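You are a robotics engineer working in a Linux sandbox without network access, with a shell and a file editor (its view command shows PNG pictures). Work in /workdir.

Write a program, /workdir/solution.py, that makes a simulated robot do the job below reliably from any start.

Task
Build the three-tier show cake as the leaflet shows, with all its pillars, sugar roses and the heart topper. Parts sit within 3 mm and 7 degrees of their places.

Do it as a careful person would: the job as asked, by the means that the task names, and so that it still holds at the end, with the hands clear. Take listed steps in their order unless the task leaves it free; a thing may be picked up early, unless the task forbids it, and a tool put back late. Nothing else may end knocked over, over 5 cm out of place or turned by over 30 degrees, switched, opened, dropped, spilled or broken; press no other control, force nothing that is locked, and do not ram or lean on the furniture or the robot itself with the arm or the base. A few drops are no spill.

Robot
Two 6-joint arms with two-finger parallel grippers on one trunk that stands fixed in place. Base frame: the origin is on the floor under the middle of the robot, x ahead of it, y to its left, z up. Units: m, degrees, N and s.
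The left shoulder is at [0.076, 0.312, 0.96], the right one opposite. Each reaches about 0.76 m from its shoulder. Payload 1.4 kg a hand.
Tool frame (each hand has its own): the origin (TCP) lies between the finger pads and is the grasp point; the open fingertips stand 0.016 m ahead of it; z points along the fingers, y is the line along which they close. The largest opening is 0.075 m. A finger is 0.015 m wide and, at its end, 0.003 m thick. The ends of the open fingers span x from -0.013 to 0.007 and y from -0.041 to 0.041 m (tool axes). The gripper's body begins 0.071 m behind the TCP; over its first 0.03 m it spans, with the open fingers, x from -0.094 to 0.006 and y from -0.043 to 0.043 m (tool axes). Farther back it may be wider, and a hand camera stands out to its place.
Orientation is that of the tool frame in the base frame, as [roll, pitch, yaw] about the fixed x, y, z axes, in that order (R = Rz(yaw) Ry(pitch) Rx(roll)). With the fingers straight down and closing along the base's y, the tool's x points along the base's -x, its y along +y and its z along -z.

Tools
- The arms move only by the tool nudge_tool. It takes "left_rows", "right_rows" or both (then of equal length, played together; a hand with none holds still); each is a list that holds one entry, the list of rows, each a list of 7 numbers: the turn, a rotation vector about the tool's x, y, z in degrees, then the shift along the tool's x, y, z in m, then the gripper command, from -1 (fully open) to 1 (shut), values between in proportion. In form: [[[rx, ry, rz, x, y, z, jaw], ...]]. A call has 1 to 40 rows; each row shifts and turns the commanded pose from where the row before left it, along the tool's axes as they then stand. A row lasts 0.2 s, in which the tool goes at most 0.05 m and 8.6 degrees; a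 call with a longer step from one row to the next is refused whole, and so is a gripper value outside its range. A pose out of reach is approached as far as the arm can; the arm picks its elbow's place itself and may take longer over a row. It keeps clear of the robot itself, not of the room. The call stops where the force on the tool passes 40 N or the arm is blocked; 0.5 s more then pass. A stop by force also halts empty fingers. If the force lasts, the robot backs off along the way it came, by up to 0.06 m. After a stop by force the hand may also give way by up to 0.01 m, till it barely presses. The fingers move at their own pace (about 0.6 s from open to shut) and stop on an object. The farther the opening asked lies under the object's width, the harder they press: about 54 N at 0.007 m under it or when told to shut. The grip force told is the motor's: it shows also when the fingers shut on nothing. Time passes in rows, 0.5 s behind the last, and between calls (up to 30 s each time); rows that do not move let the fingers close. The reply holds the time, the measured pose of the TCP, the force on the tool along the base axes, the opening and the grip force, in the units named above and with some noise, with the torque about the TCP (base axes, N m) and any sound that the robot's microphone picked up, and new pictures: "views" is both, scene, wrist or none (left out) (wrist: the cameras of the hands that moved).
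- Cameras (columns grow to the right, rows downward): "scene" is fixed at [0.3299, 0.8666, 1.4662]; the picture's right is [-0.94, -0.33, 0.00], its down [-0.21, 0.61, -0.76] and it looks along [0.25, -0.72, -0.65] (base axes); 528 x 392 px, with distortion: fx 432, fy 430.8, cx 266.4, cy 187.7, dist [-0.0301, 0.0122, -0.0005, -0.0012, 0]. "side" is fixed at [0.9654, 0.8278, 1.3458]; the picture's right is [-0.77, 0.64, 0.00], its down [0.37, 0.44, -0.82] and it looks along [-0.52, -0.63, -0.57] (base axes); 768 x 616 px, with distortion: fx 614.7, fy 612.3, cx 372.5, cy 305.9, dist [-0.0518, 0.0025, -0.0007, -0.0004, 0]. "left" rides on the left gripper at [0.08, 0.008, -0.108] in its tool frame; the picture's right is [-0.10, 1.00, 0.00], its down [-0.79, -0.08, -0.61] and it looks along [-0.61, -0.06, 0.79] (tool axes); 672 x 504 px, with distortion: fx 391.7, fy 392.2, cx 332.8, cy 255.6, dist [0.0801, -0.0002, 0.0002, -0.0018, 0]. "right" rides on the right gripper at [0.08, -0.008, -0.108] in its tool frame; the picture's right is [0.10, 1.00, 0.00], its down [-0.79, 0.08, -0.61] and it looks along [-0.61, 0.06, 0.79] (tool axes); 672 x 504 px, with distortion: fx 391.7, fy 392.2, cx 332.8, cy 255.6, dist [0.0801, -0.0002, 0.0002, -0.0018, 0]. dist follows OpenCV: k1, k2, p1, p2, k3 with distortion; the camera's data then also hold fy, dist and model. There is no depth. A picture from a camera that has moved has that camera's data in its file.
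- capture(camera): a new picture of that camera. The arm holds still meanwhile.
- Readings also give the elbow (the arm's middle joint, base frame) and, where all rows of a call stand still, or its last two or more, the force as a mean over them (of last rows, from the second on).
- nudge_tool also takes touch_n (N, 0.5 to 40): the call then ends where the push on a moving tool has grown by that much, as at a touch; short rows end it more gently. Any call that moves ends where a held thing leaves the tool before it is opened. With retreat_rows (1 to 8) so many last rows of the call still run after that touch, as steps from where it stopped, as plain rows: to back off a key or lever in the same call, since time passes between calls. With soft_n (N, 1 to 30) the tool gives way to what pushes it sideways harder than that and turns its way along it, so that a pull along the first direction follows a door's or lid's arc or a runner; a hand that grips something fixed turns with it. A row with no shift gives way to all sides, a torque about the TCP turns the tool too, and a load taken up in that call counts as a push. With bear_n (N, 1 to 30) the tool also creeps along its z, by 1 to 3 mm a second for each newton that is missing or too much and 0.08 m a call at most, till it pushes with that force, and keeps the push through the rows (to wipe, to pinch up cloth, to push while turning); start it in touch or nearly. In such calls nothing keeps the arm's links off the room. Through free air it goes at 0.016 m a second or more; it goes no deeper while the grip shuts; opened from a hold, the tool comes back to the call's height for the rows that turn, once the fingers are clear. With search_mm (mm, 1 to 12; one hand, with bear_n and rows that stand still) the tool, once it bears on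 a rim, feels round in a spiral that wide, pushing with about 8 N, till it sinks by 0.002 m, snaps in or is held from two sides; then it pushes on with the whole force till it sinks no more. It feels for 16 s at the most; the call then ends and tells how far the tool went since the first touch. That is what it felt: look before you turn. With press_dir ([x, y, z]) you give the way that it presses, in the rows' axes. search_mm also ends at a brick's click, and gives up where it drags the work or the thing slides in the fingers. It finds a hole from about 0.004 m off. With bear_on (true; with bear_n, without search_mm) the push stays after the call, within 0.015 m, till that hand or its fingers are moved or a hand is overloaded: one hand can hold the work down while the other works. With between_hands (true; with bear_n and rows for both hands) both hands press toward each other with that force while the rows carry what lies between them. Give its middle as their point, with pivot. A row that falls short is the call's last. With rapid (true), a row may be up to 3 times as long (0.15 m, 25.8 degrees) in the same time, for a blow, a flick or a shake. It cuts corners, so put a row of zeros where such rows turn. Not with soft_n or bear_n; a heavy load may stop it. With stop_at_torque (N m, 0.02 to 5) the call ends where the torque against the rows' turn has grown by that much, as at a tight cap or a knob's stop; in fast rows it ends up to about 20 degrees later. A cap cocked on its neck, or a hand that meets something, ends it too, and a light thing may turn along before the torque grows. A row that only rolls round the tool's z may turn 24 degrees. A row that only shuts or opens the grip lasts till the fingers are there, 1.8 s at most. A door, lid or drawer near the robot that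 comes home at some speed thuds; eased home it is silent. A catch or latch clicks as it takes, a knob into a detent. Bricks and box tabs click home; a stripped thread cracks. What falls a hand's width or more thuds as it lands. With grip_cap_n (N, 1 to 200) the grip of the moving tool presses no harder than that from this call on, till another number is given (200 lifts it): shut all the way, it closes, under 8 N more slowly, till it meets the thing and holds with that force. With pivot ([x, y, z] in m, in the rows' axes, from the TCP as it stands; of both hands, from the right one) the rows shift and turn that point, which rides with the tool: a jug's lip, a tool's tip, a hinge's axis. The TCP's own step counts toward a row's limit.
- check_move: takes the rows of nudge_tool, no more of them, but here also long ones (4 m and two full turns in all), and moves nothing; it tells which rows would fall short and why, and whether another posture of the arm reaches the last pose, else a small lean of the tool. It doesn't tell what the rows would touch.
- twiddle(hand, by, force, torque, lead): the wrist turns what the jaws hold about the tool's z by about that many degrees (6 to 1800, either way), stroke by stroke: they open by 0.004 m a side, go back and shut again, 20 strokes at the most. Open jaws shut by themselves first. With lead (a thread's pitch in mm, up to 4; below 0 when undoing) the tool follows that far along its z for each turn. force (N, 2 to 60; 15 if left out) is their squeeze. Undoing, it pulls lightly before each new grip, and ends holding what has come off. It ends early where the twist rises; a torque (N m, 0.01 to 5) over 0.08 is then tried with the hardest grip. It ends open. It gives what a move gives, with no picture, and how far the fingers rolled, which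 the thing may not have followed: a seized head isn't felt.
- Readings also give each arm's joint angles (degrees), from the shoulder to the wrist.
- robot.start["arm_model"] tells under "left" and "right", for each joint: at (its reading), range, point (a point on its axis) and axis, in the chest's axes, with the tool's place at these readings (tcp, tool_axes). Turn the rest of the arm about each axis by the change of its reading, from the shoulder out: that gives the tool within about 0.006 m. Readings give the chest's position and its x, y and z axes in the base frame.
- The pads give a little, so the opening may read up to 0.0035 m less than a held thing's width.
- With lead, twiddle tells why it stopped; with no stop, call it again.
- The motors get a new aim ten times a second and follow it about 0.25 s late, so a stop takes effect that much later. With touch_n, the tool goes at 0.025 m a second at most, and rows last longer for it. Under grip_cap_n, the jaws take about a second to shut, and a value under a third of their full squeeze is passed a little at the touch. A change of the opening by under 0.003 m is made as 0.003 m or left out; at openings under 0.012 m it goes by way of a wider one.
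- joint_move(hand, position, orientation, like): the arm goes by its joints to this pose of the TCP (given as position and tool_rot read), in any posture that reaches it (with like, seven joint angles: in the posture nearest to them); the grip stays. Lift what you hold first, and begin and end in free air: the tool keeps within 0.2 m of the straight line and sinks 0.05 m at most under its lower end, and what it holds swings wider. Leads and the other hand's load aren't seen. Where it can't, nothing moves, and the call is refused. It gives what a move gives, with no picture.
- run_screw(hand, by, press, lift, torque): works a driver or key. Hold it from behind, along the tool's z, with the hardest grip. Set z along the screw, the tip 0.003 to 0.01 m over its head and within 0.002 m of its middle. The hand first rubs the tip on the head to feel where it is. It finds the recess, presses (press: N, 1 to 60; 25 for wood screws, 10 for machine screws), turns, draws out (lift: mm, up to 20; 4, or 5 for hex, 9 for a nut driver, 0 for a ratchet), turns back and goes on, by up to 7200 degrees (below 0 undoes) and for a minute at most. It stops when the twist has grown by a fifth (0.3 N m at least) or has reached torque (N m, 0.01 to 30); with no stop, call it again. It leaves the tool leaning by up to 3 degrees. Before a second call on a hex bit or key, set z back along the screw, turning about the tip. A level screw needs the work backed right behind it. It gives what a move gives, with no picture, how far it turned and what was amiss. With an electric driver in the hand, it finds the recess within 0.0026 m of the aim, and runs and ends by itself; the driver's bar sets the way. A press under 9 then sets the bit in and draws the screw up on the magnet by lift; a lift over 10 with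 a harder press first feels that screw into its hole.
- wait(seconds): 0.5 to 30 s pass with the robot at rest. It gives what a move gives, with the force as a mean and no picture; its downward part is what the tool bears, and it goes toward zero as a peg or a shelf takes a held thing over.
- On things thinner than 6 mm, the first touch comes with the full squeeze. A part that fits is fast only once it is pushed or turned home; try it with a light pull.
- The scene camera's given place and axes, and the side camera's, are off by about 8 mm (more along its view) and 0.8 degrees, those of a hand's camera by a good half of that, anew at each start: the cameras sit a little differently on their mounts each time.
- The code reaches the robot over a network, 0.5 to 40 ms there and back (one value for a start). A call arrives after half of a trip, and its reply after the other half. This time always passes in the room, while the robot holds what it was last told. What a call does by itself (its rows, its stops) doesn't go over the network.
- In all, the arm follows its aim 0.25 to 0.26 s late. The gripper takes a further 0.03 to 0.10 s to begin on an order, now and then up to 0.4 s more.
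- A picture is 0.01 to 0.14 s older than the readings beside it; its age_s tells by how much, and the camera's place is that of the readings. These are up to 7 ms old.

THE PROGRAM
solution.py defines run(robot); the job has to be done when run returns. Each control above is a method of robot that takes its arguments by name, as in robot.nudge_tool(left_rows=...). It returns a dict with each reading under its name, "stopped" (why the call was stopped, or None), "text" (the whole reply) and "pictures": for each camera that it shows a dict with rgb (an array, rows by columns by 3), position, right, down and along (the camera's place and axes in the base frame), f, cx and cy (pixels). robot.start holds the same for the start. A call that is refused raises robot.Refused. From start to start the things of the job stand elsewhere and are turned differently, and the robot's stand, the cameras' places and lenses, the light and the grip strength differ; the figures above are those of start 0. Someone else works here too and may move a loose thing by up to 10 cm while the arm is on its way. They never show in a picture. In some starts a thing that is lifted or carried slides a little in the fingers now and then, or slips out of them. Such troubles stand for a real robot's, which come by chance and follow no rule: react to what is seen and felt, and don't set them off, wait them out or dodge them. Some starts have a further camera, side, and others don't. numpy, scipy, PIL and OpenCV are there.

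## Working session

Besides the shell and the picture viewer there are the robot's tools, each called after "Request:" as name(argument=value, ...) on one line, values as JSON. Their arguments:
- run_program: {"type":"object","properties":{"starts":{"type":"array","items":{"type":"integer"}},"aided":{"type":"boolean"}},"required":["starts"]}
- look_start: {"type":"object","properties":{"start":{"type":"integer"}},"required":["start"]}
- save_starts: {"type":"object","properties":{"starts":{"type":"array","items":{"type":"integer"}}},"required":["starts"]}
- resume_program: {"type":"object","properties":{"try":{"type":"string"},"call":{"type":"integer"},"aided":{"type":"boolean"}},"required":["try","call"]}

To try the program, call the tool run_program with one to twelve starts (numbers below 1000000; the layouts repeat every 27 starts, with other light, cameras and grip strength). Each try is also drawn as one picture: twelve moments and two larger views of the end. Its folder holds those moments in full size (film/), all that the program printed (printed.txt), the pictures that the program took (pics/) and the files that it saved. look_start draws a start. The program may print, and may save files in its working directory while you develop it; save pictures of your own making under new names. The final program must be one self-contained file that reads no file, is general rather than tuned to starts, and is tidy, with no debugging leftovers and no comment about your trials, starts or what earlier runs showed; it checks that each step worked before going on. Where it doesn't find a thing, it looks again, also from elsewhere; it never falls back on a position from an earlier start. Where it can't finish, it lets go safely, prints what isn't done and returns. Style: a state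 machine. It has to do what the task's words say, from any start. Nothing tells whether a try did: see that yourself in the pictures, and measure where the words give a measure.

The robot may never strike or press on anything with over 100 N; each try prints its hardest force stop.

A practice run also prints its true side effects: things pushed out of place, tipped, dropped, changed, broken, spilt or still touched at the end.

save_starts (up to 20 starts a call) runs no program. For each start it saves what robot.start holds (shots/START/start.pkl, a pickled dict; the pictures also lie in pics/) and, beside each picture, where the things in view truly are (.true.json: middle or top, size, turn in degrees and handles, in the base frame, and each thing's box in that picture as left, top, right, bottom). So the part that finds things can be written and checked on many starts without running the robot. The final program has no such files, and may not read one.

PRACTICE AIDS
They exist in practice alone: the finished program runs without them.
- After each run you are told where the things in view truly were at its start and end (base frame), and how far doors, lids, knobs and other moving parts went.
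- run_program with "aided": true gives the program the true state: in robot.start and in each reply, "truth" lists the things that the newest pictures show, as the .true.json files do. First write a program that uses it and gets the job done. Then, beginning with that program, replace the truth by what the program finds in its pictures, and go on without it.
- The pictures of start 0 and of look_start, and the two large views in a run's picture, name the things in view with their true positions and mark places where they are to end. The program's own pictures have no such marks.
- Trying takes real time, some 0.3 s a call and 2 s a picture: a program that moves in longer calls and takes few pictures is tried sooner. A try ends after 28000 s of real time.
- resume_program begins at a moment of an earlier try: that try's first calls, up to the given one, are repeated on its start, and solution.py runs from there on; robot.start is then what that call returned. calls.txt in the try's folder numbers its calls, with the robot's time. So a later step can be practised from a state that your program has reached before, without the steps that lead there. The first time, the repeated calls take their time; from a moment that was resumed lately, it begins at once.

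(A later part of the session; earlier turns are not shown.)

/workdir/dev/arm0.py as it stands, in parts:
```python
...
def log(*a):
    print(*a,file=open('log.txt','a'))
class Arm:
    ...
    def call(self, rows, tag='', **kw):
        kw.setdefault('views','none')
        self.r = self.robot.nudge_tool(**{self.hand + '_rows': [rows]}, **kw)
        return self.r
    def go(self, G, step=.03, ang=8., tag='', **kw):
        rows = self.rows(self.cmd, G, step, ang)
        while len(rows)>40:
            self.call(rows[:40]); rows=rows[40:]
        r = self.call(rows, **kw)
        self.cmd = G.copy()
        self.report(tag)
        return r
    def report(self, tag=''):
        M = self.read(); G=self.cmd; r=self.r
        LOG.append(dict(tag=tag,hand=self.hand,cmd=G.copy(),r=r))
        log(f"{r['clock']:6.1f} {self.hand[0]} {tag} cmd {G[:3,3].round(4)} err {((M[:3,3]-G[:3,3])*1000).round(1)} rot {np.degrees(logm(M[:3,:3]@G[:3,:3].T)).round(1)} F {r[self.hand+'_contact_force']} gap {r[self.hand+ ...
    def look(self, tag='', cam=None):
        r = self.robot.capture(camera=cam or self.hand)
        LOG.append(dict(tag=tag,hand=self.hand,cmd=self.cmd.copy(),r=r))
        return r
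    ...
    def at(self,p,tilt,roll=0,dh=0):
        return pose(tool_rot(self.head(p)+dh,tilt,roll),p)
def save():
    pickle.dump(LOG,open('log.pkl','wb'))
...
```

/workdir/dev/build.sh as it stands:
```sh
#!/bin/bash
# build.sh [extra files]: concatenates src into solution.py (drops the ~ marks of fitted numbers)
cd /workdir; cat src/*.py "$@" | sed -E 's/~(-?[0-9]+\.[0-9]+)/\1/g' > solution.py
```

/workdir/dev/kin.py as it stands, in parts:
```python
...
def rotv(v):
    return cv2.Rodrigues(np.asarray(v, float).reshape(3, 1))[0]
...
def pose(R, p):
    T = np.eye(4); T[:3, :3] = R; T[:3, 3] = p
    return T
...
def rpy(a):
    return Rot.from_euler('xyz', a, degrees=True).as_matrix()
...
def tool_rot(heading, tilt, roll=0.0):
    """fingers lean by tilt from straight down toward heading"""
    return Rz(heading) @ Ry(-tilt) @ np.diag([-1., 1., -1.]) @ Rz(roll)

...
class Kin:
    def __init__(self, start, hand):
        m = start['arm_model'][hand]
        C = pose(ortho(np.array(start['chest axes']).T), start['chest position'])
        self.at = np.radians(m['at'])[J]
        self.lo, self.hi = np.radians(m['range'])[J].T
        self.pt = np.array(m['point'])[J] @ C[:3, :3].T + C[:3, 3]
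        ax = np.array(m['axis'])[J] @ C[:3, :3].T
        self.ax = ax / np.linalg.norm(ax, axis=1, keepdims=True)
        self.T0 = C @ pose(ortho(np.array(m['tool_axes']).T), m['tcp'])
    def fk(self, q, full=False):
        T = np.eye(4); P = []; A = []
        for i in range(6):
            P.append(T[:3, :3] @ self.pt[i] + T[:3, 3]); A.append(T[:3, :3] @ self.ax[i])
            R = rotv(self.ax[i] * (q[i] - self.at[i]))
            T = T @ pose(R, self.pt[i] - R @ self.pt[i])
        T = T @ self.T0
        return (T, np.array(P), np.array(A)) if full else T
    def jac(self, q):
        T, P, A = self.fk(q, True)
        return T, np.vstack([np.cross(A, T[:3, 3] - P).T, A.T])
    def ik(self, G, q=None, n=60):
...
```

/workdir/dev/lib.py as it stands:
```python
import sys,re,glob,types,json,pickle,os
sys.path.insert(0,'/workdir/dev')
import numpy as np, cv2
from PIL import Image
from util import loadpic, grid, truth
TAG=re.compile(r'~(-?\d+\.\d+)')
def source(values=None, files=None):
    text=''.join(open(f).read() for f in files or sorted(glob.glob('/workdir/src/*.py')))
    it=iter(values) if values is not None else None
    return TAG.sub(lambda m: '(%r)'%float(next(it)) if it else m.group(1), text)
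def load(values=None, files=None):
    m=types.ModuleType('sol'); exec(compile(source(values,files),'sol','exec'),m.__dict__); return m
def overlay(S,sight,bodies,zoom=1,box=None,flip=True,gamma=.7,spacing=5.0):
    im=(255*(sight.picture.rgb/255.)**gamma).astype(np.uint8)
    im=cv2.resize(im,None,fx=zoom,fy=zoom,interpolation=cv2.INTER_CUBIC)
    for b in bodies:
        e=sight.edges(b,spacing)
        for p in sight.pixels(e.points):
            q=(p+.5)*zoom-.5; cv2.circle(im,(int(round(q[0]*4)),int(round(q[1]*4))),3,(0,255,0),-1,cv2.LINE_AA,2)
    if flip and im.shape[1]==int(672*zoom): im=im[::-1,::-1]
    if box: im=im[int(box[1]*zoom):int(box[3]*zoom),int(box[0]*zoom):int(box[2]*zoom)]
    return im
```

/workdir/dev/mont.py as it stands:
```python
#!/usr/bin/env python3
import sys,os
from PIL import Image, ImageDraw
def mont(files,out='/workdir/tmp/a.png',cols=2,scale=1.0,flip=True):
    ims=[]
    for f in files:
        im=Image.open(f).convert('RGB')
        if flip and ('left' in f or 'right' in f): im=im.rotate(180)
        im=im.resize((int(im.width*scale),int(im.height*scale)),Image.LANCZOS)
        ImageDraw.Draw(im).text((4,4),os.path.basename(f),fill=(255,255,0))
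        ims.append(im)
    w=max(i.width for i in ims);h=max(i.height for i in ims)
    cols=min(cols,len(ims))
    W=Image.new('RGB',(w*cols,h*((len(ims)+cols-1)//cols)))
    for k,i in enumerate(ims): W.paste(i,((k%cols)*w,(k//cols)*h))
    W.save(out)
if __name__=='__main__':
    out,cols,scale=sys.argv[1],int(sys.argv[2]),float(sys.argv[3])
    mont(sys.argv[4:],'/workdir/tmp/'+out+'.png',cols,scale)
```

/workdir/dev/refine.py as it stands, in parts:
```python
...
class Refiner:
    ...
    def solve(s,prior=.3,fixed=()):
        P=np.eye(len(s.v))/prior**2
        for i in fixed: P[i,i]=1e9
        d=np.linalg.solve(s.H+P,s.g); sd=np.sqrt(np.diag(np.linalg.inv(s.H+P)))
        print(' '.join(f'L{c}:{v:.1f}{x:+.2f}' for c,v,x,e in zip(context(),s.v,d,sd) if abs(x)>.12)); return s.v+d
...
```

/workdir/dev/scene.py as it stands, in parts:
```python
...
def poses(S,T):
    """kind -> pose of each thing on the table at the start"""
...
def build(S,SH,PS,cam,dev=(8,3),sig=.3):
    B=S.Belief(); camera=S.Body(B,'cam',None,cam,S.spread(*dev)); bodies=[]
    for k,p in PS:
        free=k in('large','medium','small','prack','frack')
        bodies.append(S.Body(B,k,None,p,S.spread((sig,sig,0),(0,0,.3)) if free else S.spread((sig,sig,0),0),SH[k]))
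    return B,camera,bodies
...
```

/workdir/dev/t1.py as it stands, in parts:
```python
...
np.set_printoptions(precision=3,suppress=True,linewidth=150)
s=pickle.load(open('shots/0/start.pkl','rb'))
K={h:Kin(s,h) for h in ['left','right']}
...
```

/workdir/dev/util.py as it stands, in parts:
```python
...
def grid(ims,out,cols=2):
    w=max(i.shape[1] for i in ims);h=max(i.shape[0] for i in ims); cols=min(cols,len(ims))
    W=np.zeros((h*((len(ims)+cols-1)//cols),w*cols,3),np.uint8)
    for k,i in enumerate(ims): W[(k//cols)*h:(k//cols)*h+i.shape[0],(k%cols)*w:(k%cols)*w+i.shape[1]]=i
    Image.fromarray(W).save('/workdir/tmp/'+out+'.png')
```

```bash
cd /workdir && cat > dev/armerr2.py <<'E'
from lib import *
S=load(); np.set_printoptions(precision=2,suppress=True,linewidth=170)
data=pickle.load(open('tmp/armerr.pkl','rb'))
def blocks(d):
    J=d['J']; R=d['T'][:3,:3]; p=d['T'][:3,3]; Z=np.zeros((3,3))
    sk=np.cross(np.eye(3),p-[.06,0,.92])
    return dict(off=(J,np.radians(3)),tool=(np.block([[R,Z],[Z,R]])*[1,1,1,5,5,5],.002),
      base=(np.block([[np.eye(3),sk.T],[Z,np.eye(3)]])*[1,1,1,3,3,3],.003),
      sag=(J*d['tau'],np.radians(.3)),gain=(J*(d['q']-[0,.5,1.4,.7,1.57,0]),.02),
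      sin=(np.c_[J*np.sin(d['q']),J*np.cos(d['q'])],.02),
      lag=(J*(0 if d['lag'] is None else np.tanh(d['lag']/.003)),.003))
W=np.array([1,1,1,1/3,1/3,1/3])/.0005
for names in (['off'],['off','tool'],['off','tool','sag'],['off','tool','base'],['off','tool','gain'],['off','tool','sin'],['off','tool','lag'],['off','tool','base','sag','gain']):
    res=[];X=[]
    for k,v in data.items():
        Bs=[blocks(d) for d in v]; sg=np.concatenate([np.full(Bs[0][n][0].shape[1],Bs[0][n][1]) for n in names])
        A=np.array([np.hstack([b[n][0] for n in names])*sg*W[:,None] for b in Bs]); y=np.array([d['e']*W for d in v])
        fit=lambda m:np.linalg.solve(np.einsum('nij,nik->jk',A[m],A[m])+np.eye(len(sg)),np.einsum('nij,ni->j',A[m],y[m]))
        for i in range(len(v)): res.append((y[i]-A[i]@fit(np.arange(len(v))!=i))/W)
        X.append(fit(np.arange(len(v))>=0)*sg)
    res=np.array(res); X=np.array(X); print(names,'LOO rms mm',res[:,:3].std(0)*1e3,'deg',np.degrees(res[:,3:].std(0)))
    if len(names)<4: print('   mean',np.degrees(X.mean(0)),'\n   std ',np.degrees(X.std(0)))
    if names==['off','tool']: print(np.c_[np.degrees(X[:,:6]),X[:,6:9]*1e3,np.degrees(X[:,9:]*5)])
E
python3 dev/armerr2.py
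```

```text
['off'] LOO rms mm [2.37 2.52 1.74] deg [0.27 0.25 0.19]
   mean [-0.14 -0.47  1.08 -0.58 -0.14  0.73] 
   std  [0.62 1.61 2.2  2.43 1.02 2.52]
['off', 'tool'] LOO rms mm [2.14 2.51 1.68] deg [0.26 0.23 0.18]
   mean [-0.18 -0.37  0.8  -0.43 -0.17  0.68  0.06  0.    0.01 -0.    0.    0.01] 
   std  [0.57 1.49 1.68 2.03 0.99 2.44 0.11 0.04 0.08 0.03 0.04 0.02]
[[ 0.43 -0.84  1.2  -1.09  1.64  3.22  1.47  0.17  0.94  0.03 -0.02 -0.13]
 [-1.22 -0.09  1.11 -0.5  -1.8   4.42  1.09  0.52 -2.94 -0.21 -0.22  0.13]
 [-0.78  2.91 -3.02  4.01 -0.48 -1.58 -1.71  1.01 -1.07  0.17  0.2  -0.01]
 [-0.68 -0.01  0.4   0.46 -0.98  0.7   0.92  0.06 -0.16  0.01  0.2   0.02]
 [-0.48  0.11  0.15  0.61 -0.4   1.64  0.93  0.46  0.17  0.04  0.1  -0.09]
 [ 0.32 -0.19  0.41 -0.15  0.85  0.65  0.45 -0.39  0.79  0.3  -0.2   0.05]
 [ 0.27 -2.94  3.6  -3.59 -0.79 -2.84  3.94 -0.86  2.35 -0.19 -0.12  0.16]
 [ 0.84 -0.81  1.2  -1.32  1.62 -0.35  1.01  0.13  0.51  0.05  0.22 -0.02]
 [ 0.21 -2.72  3.25 -3.72 -0.37 -0.67  5.81 -1.92  2.34 -0.3  -0.25  0.15]
 [-0.44 -1.13  2.03 -1.77 -0.34  4.76  0.33  0.7  -0.94 -0.07  0.15  0.13]
 [-0.16  0.81 -0.59  0.91 -0.6  -2.88 -1.33  0.5  -0.26 -0.1   0.12  0.07]
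 [-0.43  0.5  -0.13  1.04 -0.38  1.14 -0.53 -0.31  0.14  0.15 -0.16  0.06]]
['off', 'tool', 'sag'] LOO rms mm [1.91 2.54 1.17] deg [0.27 0.22 0.18]
   mean [-0.17 -1.13 -0.12 -0.57 -0.19  0.69  0.06  0.    0.07 -0.   -0.    0.01  0.    0.07  0.2   0.48  0.24  0.07] 
   std  [0.57 2.37 3.12 1.99 1.   2.44 0.11 0.04 0.1  0.03 0.04 0.02 0.   0.1  0.36 0.2  0.74 0.05]
['off', 'tool', 'base'] LOO rms mm [0.79 1.16 0.73] deg [0.16 0.16 0.17]
   mean [-0.19  0.32  0.44 -0.22 -0.55  0.87  0.03  0.01 -0.01  0.    0.02  0.01  0.   -0.06 -0.16  0.   -0.26  0.01] 
   std  [0.78 0.4  0.47 1.73 1.05 2.62 0.03 0.02 0.05 0.01 0.02 0.02 0.26 0.13 0.13 0.09 0.12 0.23]
['off', 'tool', 'gain'] LOO rms mm [1.47 1.48 1.24] deg [0.27 0.2  0.26]
   mean [-0.1  -0.49  0.78 -0.28 -0.18  0.7   0.06  0.01  0.05 -0.   -0.01  0.01 -0.15 -0.01 -0.41 -0.57 -0.18 -0.09] 
   std  [0.5  1.83 1.98 1.96 1.   2.44 0.08 0.03 0.15 0.04 0.04 0.02 0.65 0.42 0.82 0.6  0.28 0.09]
['off', 'tool', 'sin'] LOO rms mm [1.42 1.46 1.24] deg [0.28 0.21 0.28]
   mean [-0.59 -0.78  0.8  -0.31  1.05  0.77  0.06  0.01  0.03 -0.   -0.01  0.01 -0.03  0.12 -0.11 -0.41 -1.27 -0.13  0.5   0.33  0.41  0.35  0.29 -0.09] 
   std  [0.67 1.68 1.65 1.3  1.03 2.4  0.07 0.03 0.15 0.04 0.04 0.02 0.74 0.88 0.67 1.03 0.77 0.16 0.66 0.98 1.03 0.52 0.31 0.45]
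['off', 'tool', 'lag'] LOO rms mm [2.13 2.42 1.78] deg [0.27 0.24 0.19]
   mean [-0.17 -0.35  0.79 -0.43 -0.17  0.68  0.06 -0.01  0.   -0.   -0.    0.01 -0.09  0.02 -0.02 -0.04 -0.04 -0.09] 
   std  [0.57 1.55 1.72 2.   0.99 2.45 0.11 0.03 0.1  0.03 0.04 0.02 0.13 0.08 0.09 0.08 0.08 0.06]
['off', 'tool', 'base', 'sag', 'gain'] LOO rms mm [0.73 1.03 0.6 ] deg [0.12 0.14 0.17]
```

```bash
cd /workdir
cat > dev/e5.py <<'E'
def run(robot):
    np.set_printoptions(suppress=True,linewidth=200)
    L=Arm(robot,'left'); R=Arm(robot,'right')
    R.go(R.at([.36,-.25,1.05],30))
    L.go(pose(tool_rot(0,45),[.56,.2,1.05]))
    R.go(pose(tool_rot(75,45),[.44,-.05,1.03]),views='wrist')
    L.go(pose(tool_rot(0,45,-90),[.56,.2,1.05]),views='scene'); R.look()
    L.go(pose(tool_rot(0,45,90),[.56,.2,1.05])); R.look()
    L.go(pose(tool_rot(0,80),[.6,.2,1.15]),views='scene'); R.look()
    R.go(R.at([.36,-.25,1.05],30))
    # small steps
    G=L.at([.58,.06,.92],50); L.go(G)
    for ax in range(3):
        for d in [1]*8+[-1]*12+[1]*4:
            G=G.copy(); G[ax,3]+=d*.001; L.go(G,tag='step%d'%ax)
    for k in range(3):
        L.call([[0,0,0,0,0,0,-1]]*5); L.report('rest')
    rng=np.random.default_rng(0)
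    for k in range(40):
        H=G.copy(); H[:3,3]+=rng.normal(size=3)*.004; H[:3,:3]=rotv(rng.normal(size=3)*.01)@H[:3,:3]; L.go(H,tag='rand')
    save()
E
cat dev/kin.py dev/arm0.py dev/e5.py > solution.py
```

```text
(no output)
```

Request:
run_program(starts=[0], aided=true)

```text
start 0: the program ran to its end; ended at 109 s after 126 calls; force stops 0; side effects: none; picture: runs/008_start0/film.png
truly, at the start (base frame, m): large dummy tier middle [0.609, 0.034, 0.783], turned -94.0 degrees; medium dummy tier middle [0.57, 0.42, 0.803], turned -61.0 degrees; small dummy tier middle [0.478, -0.335, 0.798], turned -43.0 degrees; long pillar middle [0.469, 0.271, 0.794], turned 87.0 degrees; short pillar middle [0.466, 0.215, 0.786], turned 87.0 degrees; long pillar middle [0.527, 0.268, 0.794], turned 87.0 degrees; short pillar middle [0.524, 0.212, 0.786], turned 87.0 degrees; long pillar middle [0.584, 0.265, 0.794], turned 87.0 degrees; short pillar middle [0.581, 0.209, 0.786], turned 87.0 degrees; pink sugar rose middle [0.472, -0.213, 0.774], turned -120.0 degrees; pink sugar rose middle [0.53, -0.157, 0.774], turned 140.0 degrees; pink sugar rose middle [0.588, -0.213, 0.774], turned -20.0 degrees; red sugar rose middle [0.472, -0.157, 0.778], turned 90.0 degrees; yellow sugar rose middle [0.53, -0.213, 0.774], turned -70.0 degrees; heart topper middle [0.588, -0.157, 0.793], turned -90.0 degrees; wooden riser middle [0.478, -0.335, 0.758], turned 112.0 degrees
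truly, at the end (base frame, m): large dummy tier middle [0.609, 0.034, 0.783], turned -94.0 degrees; medium dummy tier middle [0.57, 0.42, 0.803], turned -61.0 degrees; small dummy tier middle [0.478, -0.335, 0.798], turned -43.0 degrees; long pillar middle [0.469, 0.271, 0.794], turned 87.0 degrees; short pillar middle [0.466, 0.215, 0.786], turned 87.0 degrees; long pillar middle [0.527, 0.268, 0.794], turned 87.0 degrees; short pillar middle [0.524, 0.212, 0.786], turned 87.0 degrees; long pillar middle [0.584, 0.265, 0.794], turned 87.0 degrees; short pillar middle [0.581, 0.209, 0.786], turned 87.0 degrees; pink sugar rose middle [0.472, -0.213, 0.774], turned -120.0 degrees; pink sugar rose middle [0.53, -0.157, 0.774], turned 140.0 degrees; pink sugar rose middle [0.588, -0.213, 0.774], turned -20.0 degrees; red sugar rose middle [0.472, -0.157, 0.778], turned 90.0 degrees; yellow sugar rose middle [0.53, -0.213, 0.774], turned -70.0 degrees; heart topper middle [0.588, -0.157, 0.793], turned -90.0 degrees; pillar rack middle [0.525, 0.24, 0.758], turned -93.0 degrees
```

```bash
cd /workdir && ls runs/008_start0/pics/*.png | tr '\n' ' '; python3 dev/mont.py a 2 0.9 $(ls runs/008_start0/pics/0*_right.png | tail -n 4); python3 - <<'E'
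import sys; sys.path.insert(0,'dev')
from util import *
L=pickle.load(open('runs/008_start0/log.pkl','rb')); st=pickle.load(open('shots/0/start.pkl','rb')); k=Kin(st,'left')
np.set_printoptions(precision=1)
for ax in range(3):
    E=[e for e in L if e['tag']=='step%d'%ax]
    print(ax,'cmd ',np.array([e['cmd'][ax,3]-[.58,.06,.92][ax] for e in E])*1e3)
    for a in range(3): print('  got',a,np.array([e['r']['left_position'][a]-[.58,.06,.92][a] for e in E])*1e3)
E=[e for e in L if e['tag'] in('rand','rest')]
Q=np.array([np.array(e['r']['left_joint angles'])[J] for e in E]); C=np.array([np.degrees(k.ik(e['cmd'],np.radians(q))[0]) for e,q in zip(E,Q)])
import matplotlib; matplotlib.use('Agg'); import matplotlib.pyplot as P
f,a=P.subplots(2,3,figsize=(10,5))
for j in range(6): a.flat[j].plot(C[1:,j]-Q[:-1,j],C[1:,j]-Q[1:,j],'.'); a.flat[j].grid()
f.savefig('tmp/b.png')
E
```

```text
runs/008_start0/pics/000_left.png runs/008_start0/pics/000_right.png runs/008_start0/pics/000_scene.png runs/008_start0/pics/000_side.png runs/008_start0/pics/004_right.png runs/008_start0/pics/005_scene.png runs/008_start0/pics/006_right.png runs/008_start0/pics/009_right.png runs/008_start0/pics/010_scene.png runs/008_start0/pics/011_right.png 0 cmd  [ 1.  2.  3.  4.  5.  6.  7.  8.  7.  6.  5.  4.  3.  2.  1.  0. -1. -2. -3. -4. -3. -2. -1.  0.]
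  got 0 [ 0.4  1.8  1.8  2.9  3.8  4.2  6.5  6.5  6.5  5.7  4.3  3.1  2.3  0.8  0.3 -1.5 -1.6 -2.7 -3.3 -4.8 -4.6 -4.5 -4.4 -2. ]
  got 1 [ 1.7  0.3  0.4  0.   0.1  0.   0.2 -0.1 -0.1 -1.  -0.2 -0.7 -0.6  0.3 -0.4 -0.1  0.3  0.9  0.6  0.6  0.7  0.7  0.9  0.4]
  got 2 [ 1.3  2.3  2.4  1.4  2.7  1.8  1.7  1.8  1.8  1.8 -1.3 -2.2 -3.6 -4.3 -4.3 -3.1 -3.8 -3.5 -3.8 -3.7 -4.3 -4.5 -4.2 -0.9]
1 cmd  [ 1.  2.  3.  4.  5.  6.  7.  8.  7.  6.  5.  4.  3.  2.  1.  0. -1. -2. -3. -4. -3. -2. -1.  0.]
  got 0 [-1.8 -1.4 -1.4 -1.2 -2.3 -1.9 -1.5 -1.6 -2.2 -2.2 -1.2 -1.4 -1.5 -1.6 -0.6 -1.1 -1.  -0.8 -1.1 -1.2 -1.2 -1.2 -0.7 -0.9]
  got 1 [ 0.9  1.9  1.9  3.4  4.5  5.2  6.3  7.   7.1  6.5  5.3  4.8  3.6  3.2  1.5  0.3  0.3 -1.7 -2.4 -3.1 -2.9 -2.8 -1.9 -1.9]
  got 2 [-0.4 -0.7 -0.8 -1.3 -3.4 -3.7 -3.4 -3.3 -4.4 -4.2 -2.4 -2.2 -1.5 -1.1  0.8  0.9  0.9  1.2  1.1  2.   1.9  2.   1.8  1.8]
2 cmd  [ 1.  2.  3.  4.  5.  6.  7.  8.  7.  6.  5.  4.  3.  2.  1.  0. -1. -2. -3. -4. -3. -2. -1.  0.]
  got 0 [-0.8 -1.8 -1.8 -2.1 -1.8 -1.3 -1.3 -1.7 -1.4 -1.4 -1.4 -1.6 -1.8 -1.5 -1.3 -1.9 -1.8 -1.6 -2.4 -1.1 -1.4 -1.5 -1.5 -2.1]
  got 1 [-1.7 -1.6 -1.4 -1.1 -0.9 -1.3 -1.3 -1.7 -1.  -0.9 -0.8 -1.2 -1.2 -1.5 -1.3 -0.9 -1.1 -0.8 -1.9 -1.  -1.1 -1.2 -1.3 -1.1]
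  got 2 [ 1.9  1.   1.   0.9  1.5  3.5  3.4  3.3  3.6  3.5  3.   3.2  2.   2.5  2.3  0.4  0.4  0.  -0.2 -0.7 -1.  -0.8 -0.8 -0.9]Traceback (most recent call last):
  File "<stdin>", line 11, in <module>
ModuleNotFoundError: No module named 'matplotlib'
```

View /workdir/tmp/a.png

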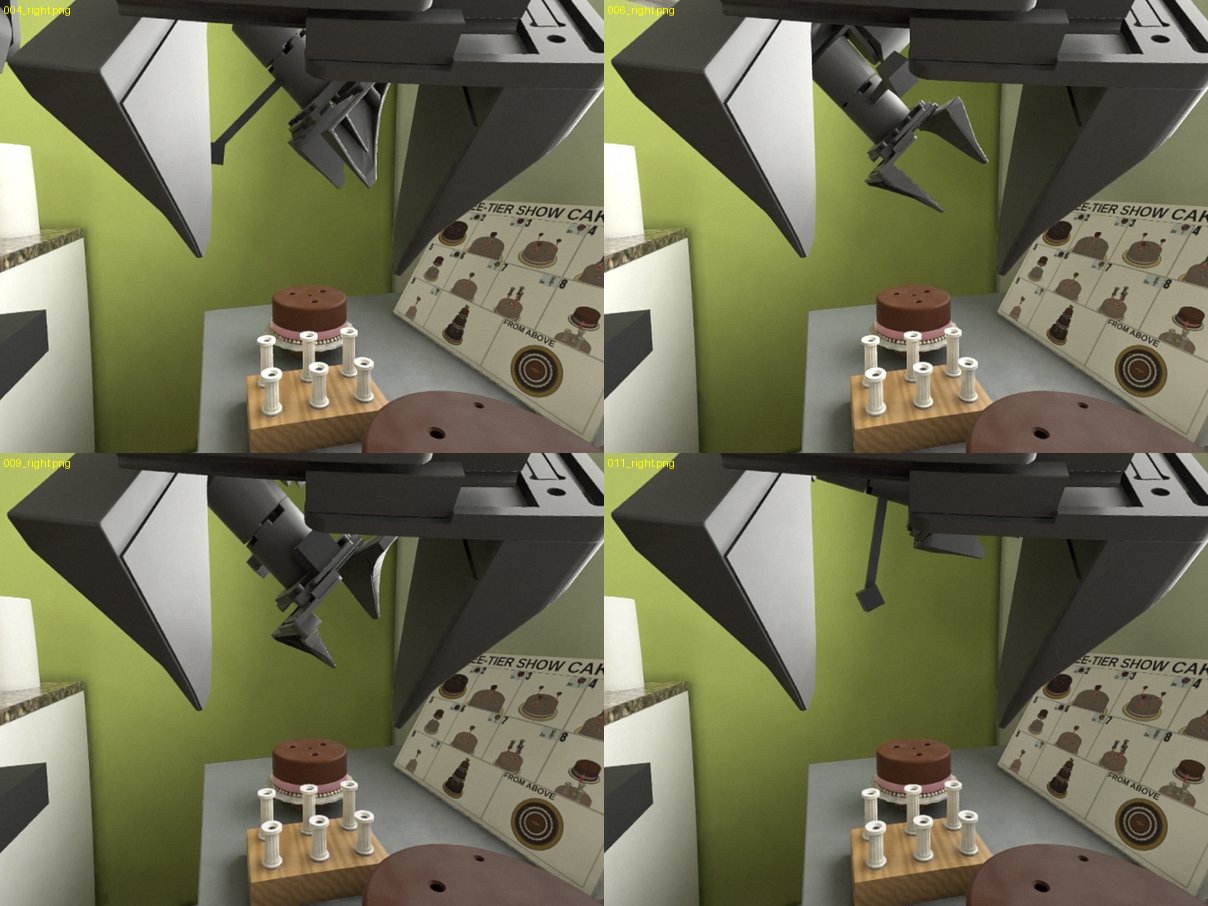

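```bash
cd /workdir && python3 - <<'E'
import sys; sys.path.insert(0,'dev')
from util import *
from scipy.optimize import least_squares
L=pickle.load(open('runs/008_start0/log.pkl','rb')); st=pickle.load(open('shots/0/start.pkl','rb')); k=Kin(st,'left')
np.set_printoptions(precision=2)
E=[e for e in L if e['tag'] in('rand','rest')]
rd=lambda e:pose(rpy(e['r']['left_tool_rot']),e['r']['left_position'])
Q=np.array([np.array(e['r']['left_joint angles'])[J] for e in E]); C=np.array([np.degrees(k.ik(e['cmd'],np.radians(q))[0]) for e,q in zip(E,Q)])
Q2=np.array([np.degrees(k.ik(rd(e),np.radians(q))[0]) for e,q in zip(E,Q)])
print('joint reading vs ik of read pose',(Q-Q2).mean(0),(Q-Q2).std(0)); print(Q[:3]); print([e['r']['left_position'] for e in E[:3]])
print('fk-read',np.array([k.fk(np.radians(q))[:3,3]-rd(e)[:3,3] for e,q in zip(E,Q)]).std(0)*1e3)
for j in range(6):
    x=C[1:,j]-Q[:-1,j]; y=C[1:,j]-Q[1:,j]
    r=least_squares(lambda p:np.clip(x,p[0]-p[1],p[0]+p[1])-y,[0,.3]); print(j,r.x,r.fun.std().round(2),x.std().round(2))
    if j in(0,2): o=np.argsort(x); print(np.c_[x[o],y[o]][::2].T)
print(np.array([e['r']['left_contact_force'] for e in E]).std(0),np.array([e['r']['left_contact_force'] for e in E]).mean(0), np.diff([e['r']['clock'] for e in E])[:8])
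print(E[-1]['r']['text'])
E
```

```text
joint reading vs ik of read pose [-0.01  0.02 -0.03 -0.    0.01  0.02] [0.03 0.04 0.06 0.06 0.05 0.04]
[[24.9 35.4 83.9 10.8 89.9 -0.1]
 [24.9 35.4 83.9 10.8 89.9 -0.1]
 [24.9 35.4 83.9 10.8 89.9 -0.1]]
[[0.5779, 0.0589, 0.919], [0.5779, 0.0589, 0.919], [0.5779, 0.0589, 0.919]]
fk-read [0.2  0.29 0.34]
0 [-0.13  0.16] 0.1 0.71
[[-1.48 -1.15 -1.07 -0.96 -0.87 -0.67 -0.48 -0.46 -0.18 -0.13  0.01  0.12  0.15  0.19  0.3   0.38  0.45  0.51  0.78  0.98  1.06]
 [-0.28 -0.25 -0.27 -0.26 -0.17 -0.27 -0.18 -0.36  0.02 -0.13  0.11  0.02  0.25 -0.01 -0.1  -0.12 -0.05  0.11  0.08  0.08  0.06]]
1 [0.17 0.52] 0.18 1.21
2 [-0.42  0.3 ] 0.35 2.7
[[-7.3  -4.28 -3.79 -3.38 -3.06 -1.72 -1.48 -1.03 -0.86 -0.63 -0.44 -0.4  -0.11  0.51  0.7   1.14  2.07  2.94  3.4   3.55  4.19]
 [-1.2  -1.08 -1.29 -0.08 -0.66 -0.92 -1.18 -0.63 -0.36 -0.23 -0.44 -0.4  -0.01 -0.19  0.    0.64  0.07  0.34  0.1  -0.15  0.09]]
3 [0.01 0.3 ] 0.28 2.09
4 [-0.1   0.19] 0.16 0.98
5 [0.12 0.11] 0.11 0.86
[4.65 1.9  0.99] [ 0.27 -0.07 -0.03] [1.6 1.5 0.7 0.7 0.7 0.7 0.7 1. ]
clock: 109.1
left_position: [0.5733, 0.0544, 0.9076]
left_tool_rot: [179.1, 51.1, 153.8]
left_contact_force: [-1.7, 0.6, 0.0]
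left_ft_torque: [0.0, 0.11, 0.0]
left_finger_gap: 0.0749
left_grip_force: 0.0
left_joint angles: [25.7, 35.0, 0.0, 88.0, 5.8, 90.6, -0.3]
left_elbow: [0.2152, 0.2247, 1.1759]
right_position: [0.3609, -0.2479, 1.049]
right_tool_rot: [179.8, 30.1, -170.4]
right_contact_force: [0.5, 0.6, 1.3]
right_ft_torque: [0.05, -0.01, 0.03]
right_finger_gap: 0.0749
right_grip_force: 0.1
right_joint angles: [9.7, -9.2, 0.0, 99.6, 59.5, 89.8, 0.1]
right_elbow: [0.0381, -0.3041, 1.2211]
left joints allow a turn about the tool's z of: [120.0, -120.0]
chest position: [-0.0, 0.0, 0.96]
chest axes: [[1.0, 0.0, 0.0], [0.0, 1.0, 0.0], [0.0, 0.0, 1.0]]
```

```bash
cd /workdir && python3 - <<'E'
import sys; sys.path.insert(0,'dev')
from util import *
np.set_printoptions(precision=2)
for f,s in (('runs/008_start0/log.pkl',0),('runs/006_start1/log.pkl',1),('runs/006_start3/log.pkl',3)):
  L=pickle.load(open(f,'rb')); st=pickle.load(open(f'shots/{s}/start.pkl','rb')); h='left'; k=Kin(st,h)
  E=[e for e in L if e['hand']==h and h+'_position' in e['r']]
  rd=lambda e:pose(rpy(e['r'][h+'_tool_rot']),e['r'][h+'_position'])
  Q=np.array([k.ik(rd(e),np.radians(e['r'][h+'_joint angles'])[J])[0] for e in E]); C=np.array([k.ik(e['cmd'],q)[0] for e,q in zip(E,Q)])
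  T=np.array([k.jac(q)[1].T@np.r_[e['r'][h+'_contact_force'],e['r'][h+'_ft_torque']] for e,q in zip(E,Q)])
  for j in range(6):
    x=(C-Q)[:,j]; p=np.polyfit(x,T[:,j],1); print(j,p,'corr %.2f'%np.corrcoef(x,T[:,j])[0,1],'tau sd %.2f lag sd %.2f mean %.2f'%(T[:,j].std(),np.degrees(x.std()),np.degrees(x.mean())))
E
grep -n "back" runs/007_start0/log.txt | cut -c1-220
```

```text
0 [-15.01  -0.02] corr -0.12 tau sd 0.30 lag sd 0.13 mean -0.10
1 [11.24 -0.  ] corr 0.14 tau sd 0.53 lag sd 0.37 mean 0.08
2 [-75.47  -0.24] corr -0.40 tau sd 1.23 lag sd 0.38 mean -0.20
3 [50.    0.15] corr 0.35 tau sd 0.82 lag sd 0.33 mean -0.15
4 [-1.33 -0.  ] corr -0.07 tau sd 0.09 lag sd 0.27 mean -0.00
5 [-2.47  0.  ] corr -0.13 tau sd 0.05 lag sd 0.14 mean 0.10
0 [-70.39  -0.03] corr -0.52 tau sd 0.36 lag sd 0.15 mean 0.04
1 [3.43 0.14] corr 0.04 tau sd 0.74 lag sd 0.55 mean 0.21
2 [-54.47  -0.28] corr -0.42 tau sd 1.48 lag sd 0.65 mean -0.37
3 [33.68 -0.07] corr 0.24 tau sd 1.22 lag sd 0.49 mean 0.25
4 [0.62 0.04] corr 0.02 tau sd 0.13 lag sd 0.30 mean -0.02
5 [-10.58   0.02] corr -0.37 tau sd 0.13 lag sd 0.26 mean 0.02
0 [-21.67   0.04] corr -0.14 tau sd 0.36 lag sd 0.13 mean -0.07
1 [23.86  0.3 ] corr 0.26 tau sd 0.81 lag sd 0.50 mean 0.15
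2 [-61.45   0.24] corr -0.39 tau sd 1.68 lag sd 0.61 mean -0.22
3 [40.87  0.38] corr 0.26 tau sd 1.38 lag sd 0.50 mean 0.10
4 [ 5.09 -0.04] corr 0.23 tau sd 0.11 lag sd 0.28 mean 0.07
5 [-11.54  -0.  ] corr -0.26 tau sd 0.17 lag sd 0.22 mean -0.04
6:  13.9 l back cmd [0.4675 0.2711 0.8093] err [ 0.2 -0.3  1.6] rot [0.  0.1 0.1] F [0.1, 0.1, 0.4] gap 0.0218 g 26.4 stop None
21:  32.3 r back cmd [ 0.4676 -0.1585  0.7952] err [-0.1  1.1  2. ] rot [ 0.2 -0.   0.1] F [-1.1, -1.2, 3.2] gap 0.0341 g 14.6 stop None
35:  46.4 r back cmd [ 0.4668 -0.2141  0.7949] err [1.9 1.2 3.2] rot [-0.  -0.2  0. ] F [-0.6, 0.0, 1.3] gap 0.0247 g 54.1 stop None
53:  70.4 r back cmd [ 0.5854 -0.157   0.8231] err [ 1.9 -0.1  3.3] rot [ 0.2 -0.1  0.1] F [3.9, 1.7, 0.4] gap 0.047 g 11.1 stop None
```

```bash
cd /workdir && cat > src/10_geometry.py <<'E'
import itertools

import cv2
import numpy as np
from scipy.spatial import ConvexHull
from scipy.spatial.transform import Rotation

MM = 0.001
DEG = np.pi / 180
UP = np.array([0.0, 0.0, 1.0])


# ---------------------------------------------------------------- geometry

def turn(vectors):
    """Rotation matrices of rotation vectors."""
    vectors = np.array(vectors, float)
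    return Rotation.from_rotvec(vectors.reshape(-1, 3)).as_matrix().reshape(*vectors.shape, 3)


def turn_vector(rotation):
    return Rotation.from_matrix(rotation).as_rotvec()


def about_z(degrees):
    return turn(np.multiply.outer(degrees, UP * DEG))


def frame(rotation=np.eye(3), position=(0.0, 0.0, 0.0)):
    pose = np.zeros(np.broadcast_shapes(np.shape(rotation)[:-2], np.shape(position)[:-1]) + (4, 4))
    pose[..., :3, :3], pose[..., :3, 3], pose[..., 3, 3] = rotation, position, 1
    return pose


def offset(x=0.0, y=0.0, z=0.0):
    return frame(position=(x, y, z))


def moved(pose, shift):
    return frame(pose[..., :3, :3], pose[..., :3, 3] + shift)


def rotate(rotation, vectors):
    return (rotation @ np.asarray(vectors)[..., None])[..., 0]


def inverse(pose):
    back = np.swapaxes(pose[..., :3, :3], -1, -2)
    return frame(back, -rotate(back, pose[..., :3, 3]))


def apply(pose, points):
    """Points moved by a pose; many poses each move all the points."""
    shift = pose[:3, 3] if pose.ndim == 2 else pose[..., None, :3, 3]
    return np.asarray(points) @ np.swapaxes(pose[..., :3, :3], -1, -2) + shift


def orthonormal(matrix):
    u, _, vt = np.linalg.svd(np.asarray(matrix, float))
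    return u @ vt


def length(vectors):
    return np.linalg.norm(vectors, axis=-1)


def unit(vectors):
    return vectors / np.maximum(length(vectors), 1e-12)[..., None]


def angle_about(axis, first, last):
    """The turn about `axis` (radians) that brings one direction round to another."""
    flat = (first * last).sum(-1) - (first * axis).sum(-1) * (last * axis).sum(-1)
    return np.arctan2((np.cross(first, last) * axis).sum(-1), flat)


def adjoint(pose):
    """Takes a twist (shift, turn) in a frame's own axes to one about the base's origin."""
    rotation = pose[:3, :3]
    return np.block([[rotation, np.cross(pose[:3, 3], rotation.T).T], [np.zeros((3, 3)), rotation]])


def yaw_of(pose):
    return np.arctan2(pose[1, 0] - pose[0, 1], pose[0, 0] + pose[1, 1]) / DEG


def lean_of(pose):
    return np.arccos(np.clip(pose[2, 2], -1, 1)) / DEG


def wrap(degrees, period=360.0):
    return (degrees + period / 2) % period - period / 2


def ring_of(radius, angles):
    return [(radius * np.cos(a * DEG), radius * np.sin(a * DEG)) for a in angles]


def combinations(*ranges):
    """One array for each range; together they list every combination."""
    return np.array(list(itertools.product(*ranges)), float).T


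def tool_rotation(heading, tilt, roll=0.0):
    """Fingers that lean by `tilt` from straight down toward `heading`, rolled about themselves."""
    lean = turn(np.multiply.outer(tilt, [0, -DEG, 0]))
    return about_z(heading) @ lean @ np.diag([-1.0, 1.0, -1.0]) @ about_z(roll)


def blend(first, last, shares):
    vector = turn_vector(first[:3, :3].T @ last[:3, :3])
    return frame(first[:3, :3] @ turn(np.multiply.outer(shares, vector)),
                 first[:3, 3] + np.multiply.outer(shares, last[:3, 3] - first[:3, 3]))


def apart(first, last):
    """Distance (m) and angle (degrees) between two poses."""
    return length(last[:3, 3] - first[:3, 3]), length(turn_vector(first[:3, :3].T @ last[:3, :3])) / DEG


class Chain:
    """Kinematics of an arm with an upright joint, three parallel ones, and two that meet in the wrist."""
    JOINTS = [0, 1, 3, 4, 5, 6]

    def __init__(self, start, side):
        model = start['arm_model'][side]
        chest = frame(orthonormal(np.array(start['chest axes']).T), start['chest position'])
        self.rest = np.radians(model['at'])[self.JOINTS]
        self.low, self.high = np.radians(model['range'])[self.JOINTS].T
        self.points = apply(chest, np.array(model['point'])[self.JOINTS])
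        self.axes = unit(np.array(model['axis'])[self.JOINTS] @ chest[:3, :3].T)
        self.tool = chest @ frame(orthonormal(np.array(model['tool_axes']).T), model['tcp'])
        steps = np.linalg.lstsq(np.c_[self.axes[4], -self.axes[5]], self.points[5] - self.points[4], rcond=None)[0]
        self.wrist = self.points[4] + steps[0] * self.axes[4]

    def links(self, angles):
        """How each link has moved from the posture at rest."""
        turns = turn((np.asarray(angles) - self.rest)[..., None] * self.axes)
        motions = frame(turns, self.points - rotate(turns, self.points))
        for i in range(1, 6):
            motions[..., i, :, :] = motions[..., i - 1, :, :] @ motions[..., i, :, :]
        return motions

    def forward(self, angles):
        return self.links(angles)[..., 5, :, :] @ self.tool

    def solve(self, goals):
        """Joint angles for poses of the tool, whatever their ranges; not a number where out of reach."""
        (foot, shoulder, elbow, hinge), (upright, normal, _, _, swing, roll) = self.points[:4], self.axes
        motion = goals @ inverse(self.tool)
        wrist = rotate(motion[..., :3, :3], self.wrist) + motion[..., :3, 3]
        first = angle_about(upright, self.wrist - foot, wrist - foot)
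        back = turn(np.multiply.outer(-first, upright))
        wrist, rotation = foot + rotate(back, wrist - foot), back @ motion[..., :3, :3]
        new_roll = rotate(rotation, roll)
        new_swing = unit(np.cross(normal, new_roll)) * np.sign(swing @ np.cross(normal, roll))
        pitch = angle_about(normal, swing, new_swing)
        pitched = turn(np.multiply.outer(pitch, normal))
        reach = wrist + rotate(pitched, hinge - self.wrist) - shoulder
        upper, fore = elbow - shoulder, hinge - elbow
        cosine = (length(reach) ** 2 - upper @ upper - fore @ fore) / (2 * length(upper) * length(fore))
        bent = angle_about(normal, upper, fore)
        third = np.sign(bent) * np.arccos(np.clip(cosine, -1, 1)) - bent
        second = angle_about(normal, upper + rotate(turn(np.multiply.outer(third, normal)), fore), reach)
        changes = np.stack([first, second, third, pitch - second - third,
                            angle_about(new_swing, rotate(pitched, roll), new_roll),
                            angle_about(new_roll, new_swing, rotate(rotation, swing))], -1)
        middle = (self.low + self.high) / 2
        return np.where(np.abs(cosine)[..., None] < 1, middle + wrap(self.rest + changes - middle, 2 * np.pi), np.nan)

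    def leeway(self, angles):
        """How far (degrees) the joints stand from the nearest end of a range."""
        return np.nan_to_num(np.minimum(angles - self.low, self.high - angles).min(-1) / DEG, nan=-180.0)
E
python3 - <<'E'
import sys,time; sys.path.insert(0,'/workdir/dev')
from lib import *
S=load(); rng=np.random.default_rng(0)
for s in (0,7,22):
  st=pickle.load(open(f'/workdir/shots/{s}/start.pkl','rb'))
  for h in('left','right'):
    c=S.Chain(st,h); q=rng.uniform([-1,-.2,.2,-1.4,.3,-2],[1,1.3,2.2,1.4,2.8,2],(5000,6)); t=time.time(); T=c.forward(q); t1=time.time(); q2=c.solve(T); t2=time.time()
    e=S.length(c.forward(np.nan_to_num(q2))[:,:3,3]-T[:,:3,3]); ok=np.abs(q2-q).max(1)<.02
    print(s,h,ok.mean(),np.percentile(e[ok],[50,99])*1e3,round(t1-t,3),round(t2-t1,3),np.degrees(c.rest).round(),c.points[0],st['chest position'])
t=time.time()
for i in range(100): c.solve(c.forward(q[0]))
print((time.time()-t)*10,'ms')
E
```

```text
0 left 0.9726 [0.0314 0.0683] 0.006 0.005 [-36.   5.  98.  77.  91. -36.] [0.06   0.3    0.9191] [-0.0, 0.0, 0.96]
0 right 0.9598 [0.1132 0.2398] 0.004 0.005 [-30.   5.  98.  77.  91. -30.] [ 0.06   -0.3     0.9191] [-0.0, 0.0, 0.96]
7 left 0.9624 [0.0635 0.1314] 0.006 0.005 [-36.   4.  98.  78.  91. -36.] [0.06   0.2999 0.9191] [0.0001, -0.0001, 0.96]
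7 right 0.9682 [0.0754 0.1559] 0.009 0.006 [-31.   5.  96.  78.  91. -31.] [ 0.0602 -0.3001  0.9191] [0.0001, -0.0001, 0.96]
22 left 0.9708 [0.0304 0.0654] 0.005 0.005 [-36.   4.  98.  77.  91. -36.] [0.0599 0.3002 0.919 ] [-0.0, 0.0002, 0.9599]
22 right 0.972 [0.0193 0.0393] 0.005 0.005 [-31.   5.  97.  77.  91. -31.] [ 0.0601 -0.2998  0.919 ] [-0.0, 0.0002, 0.9599]
0.2930426597595215 ms
```

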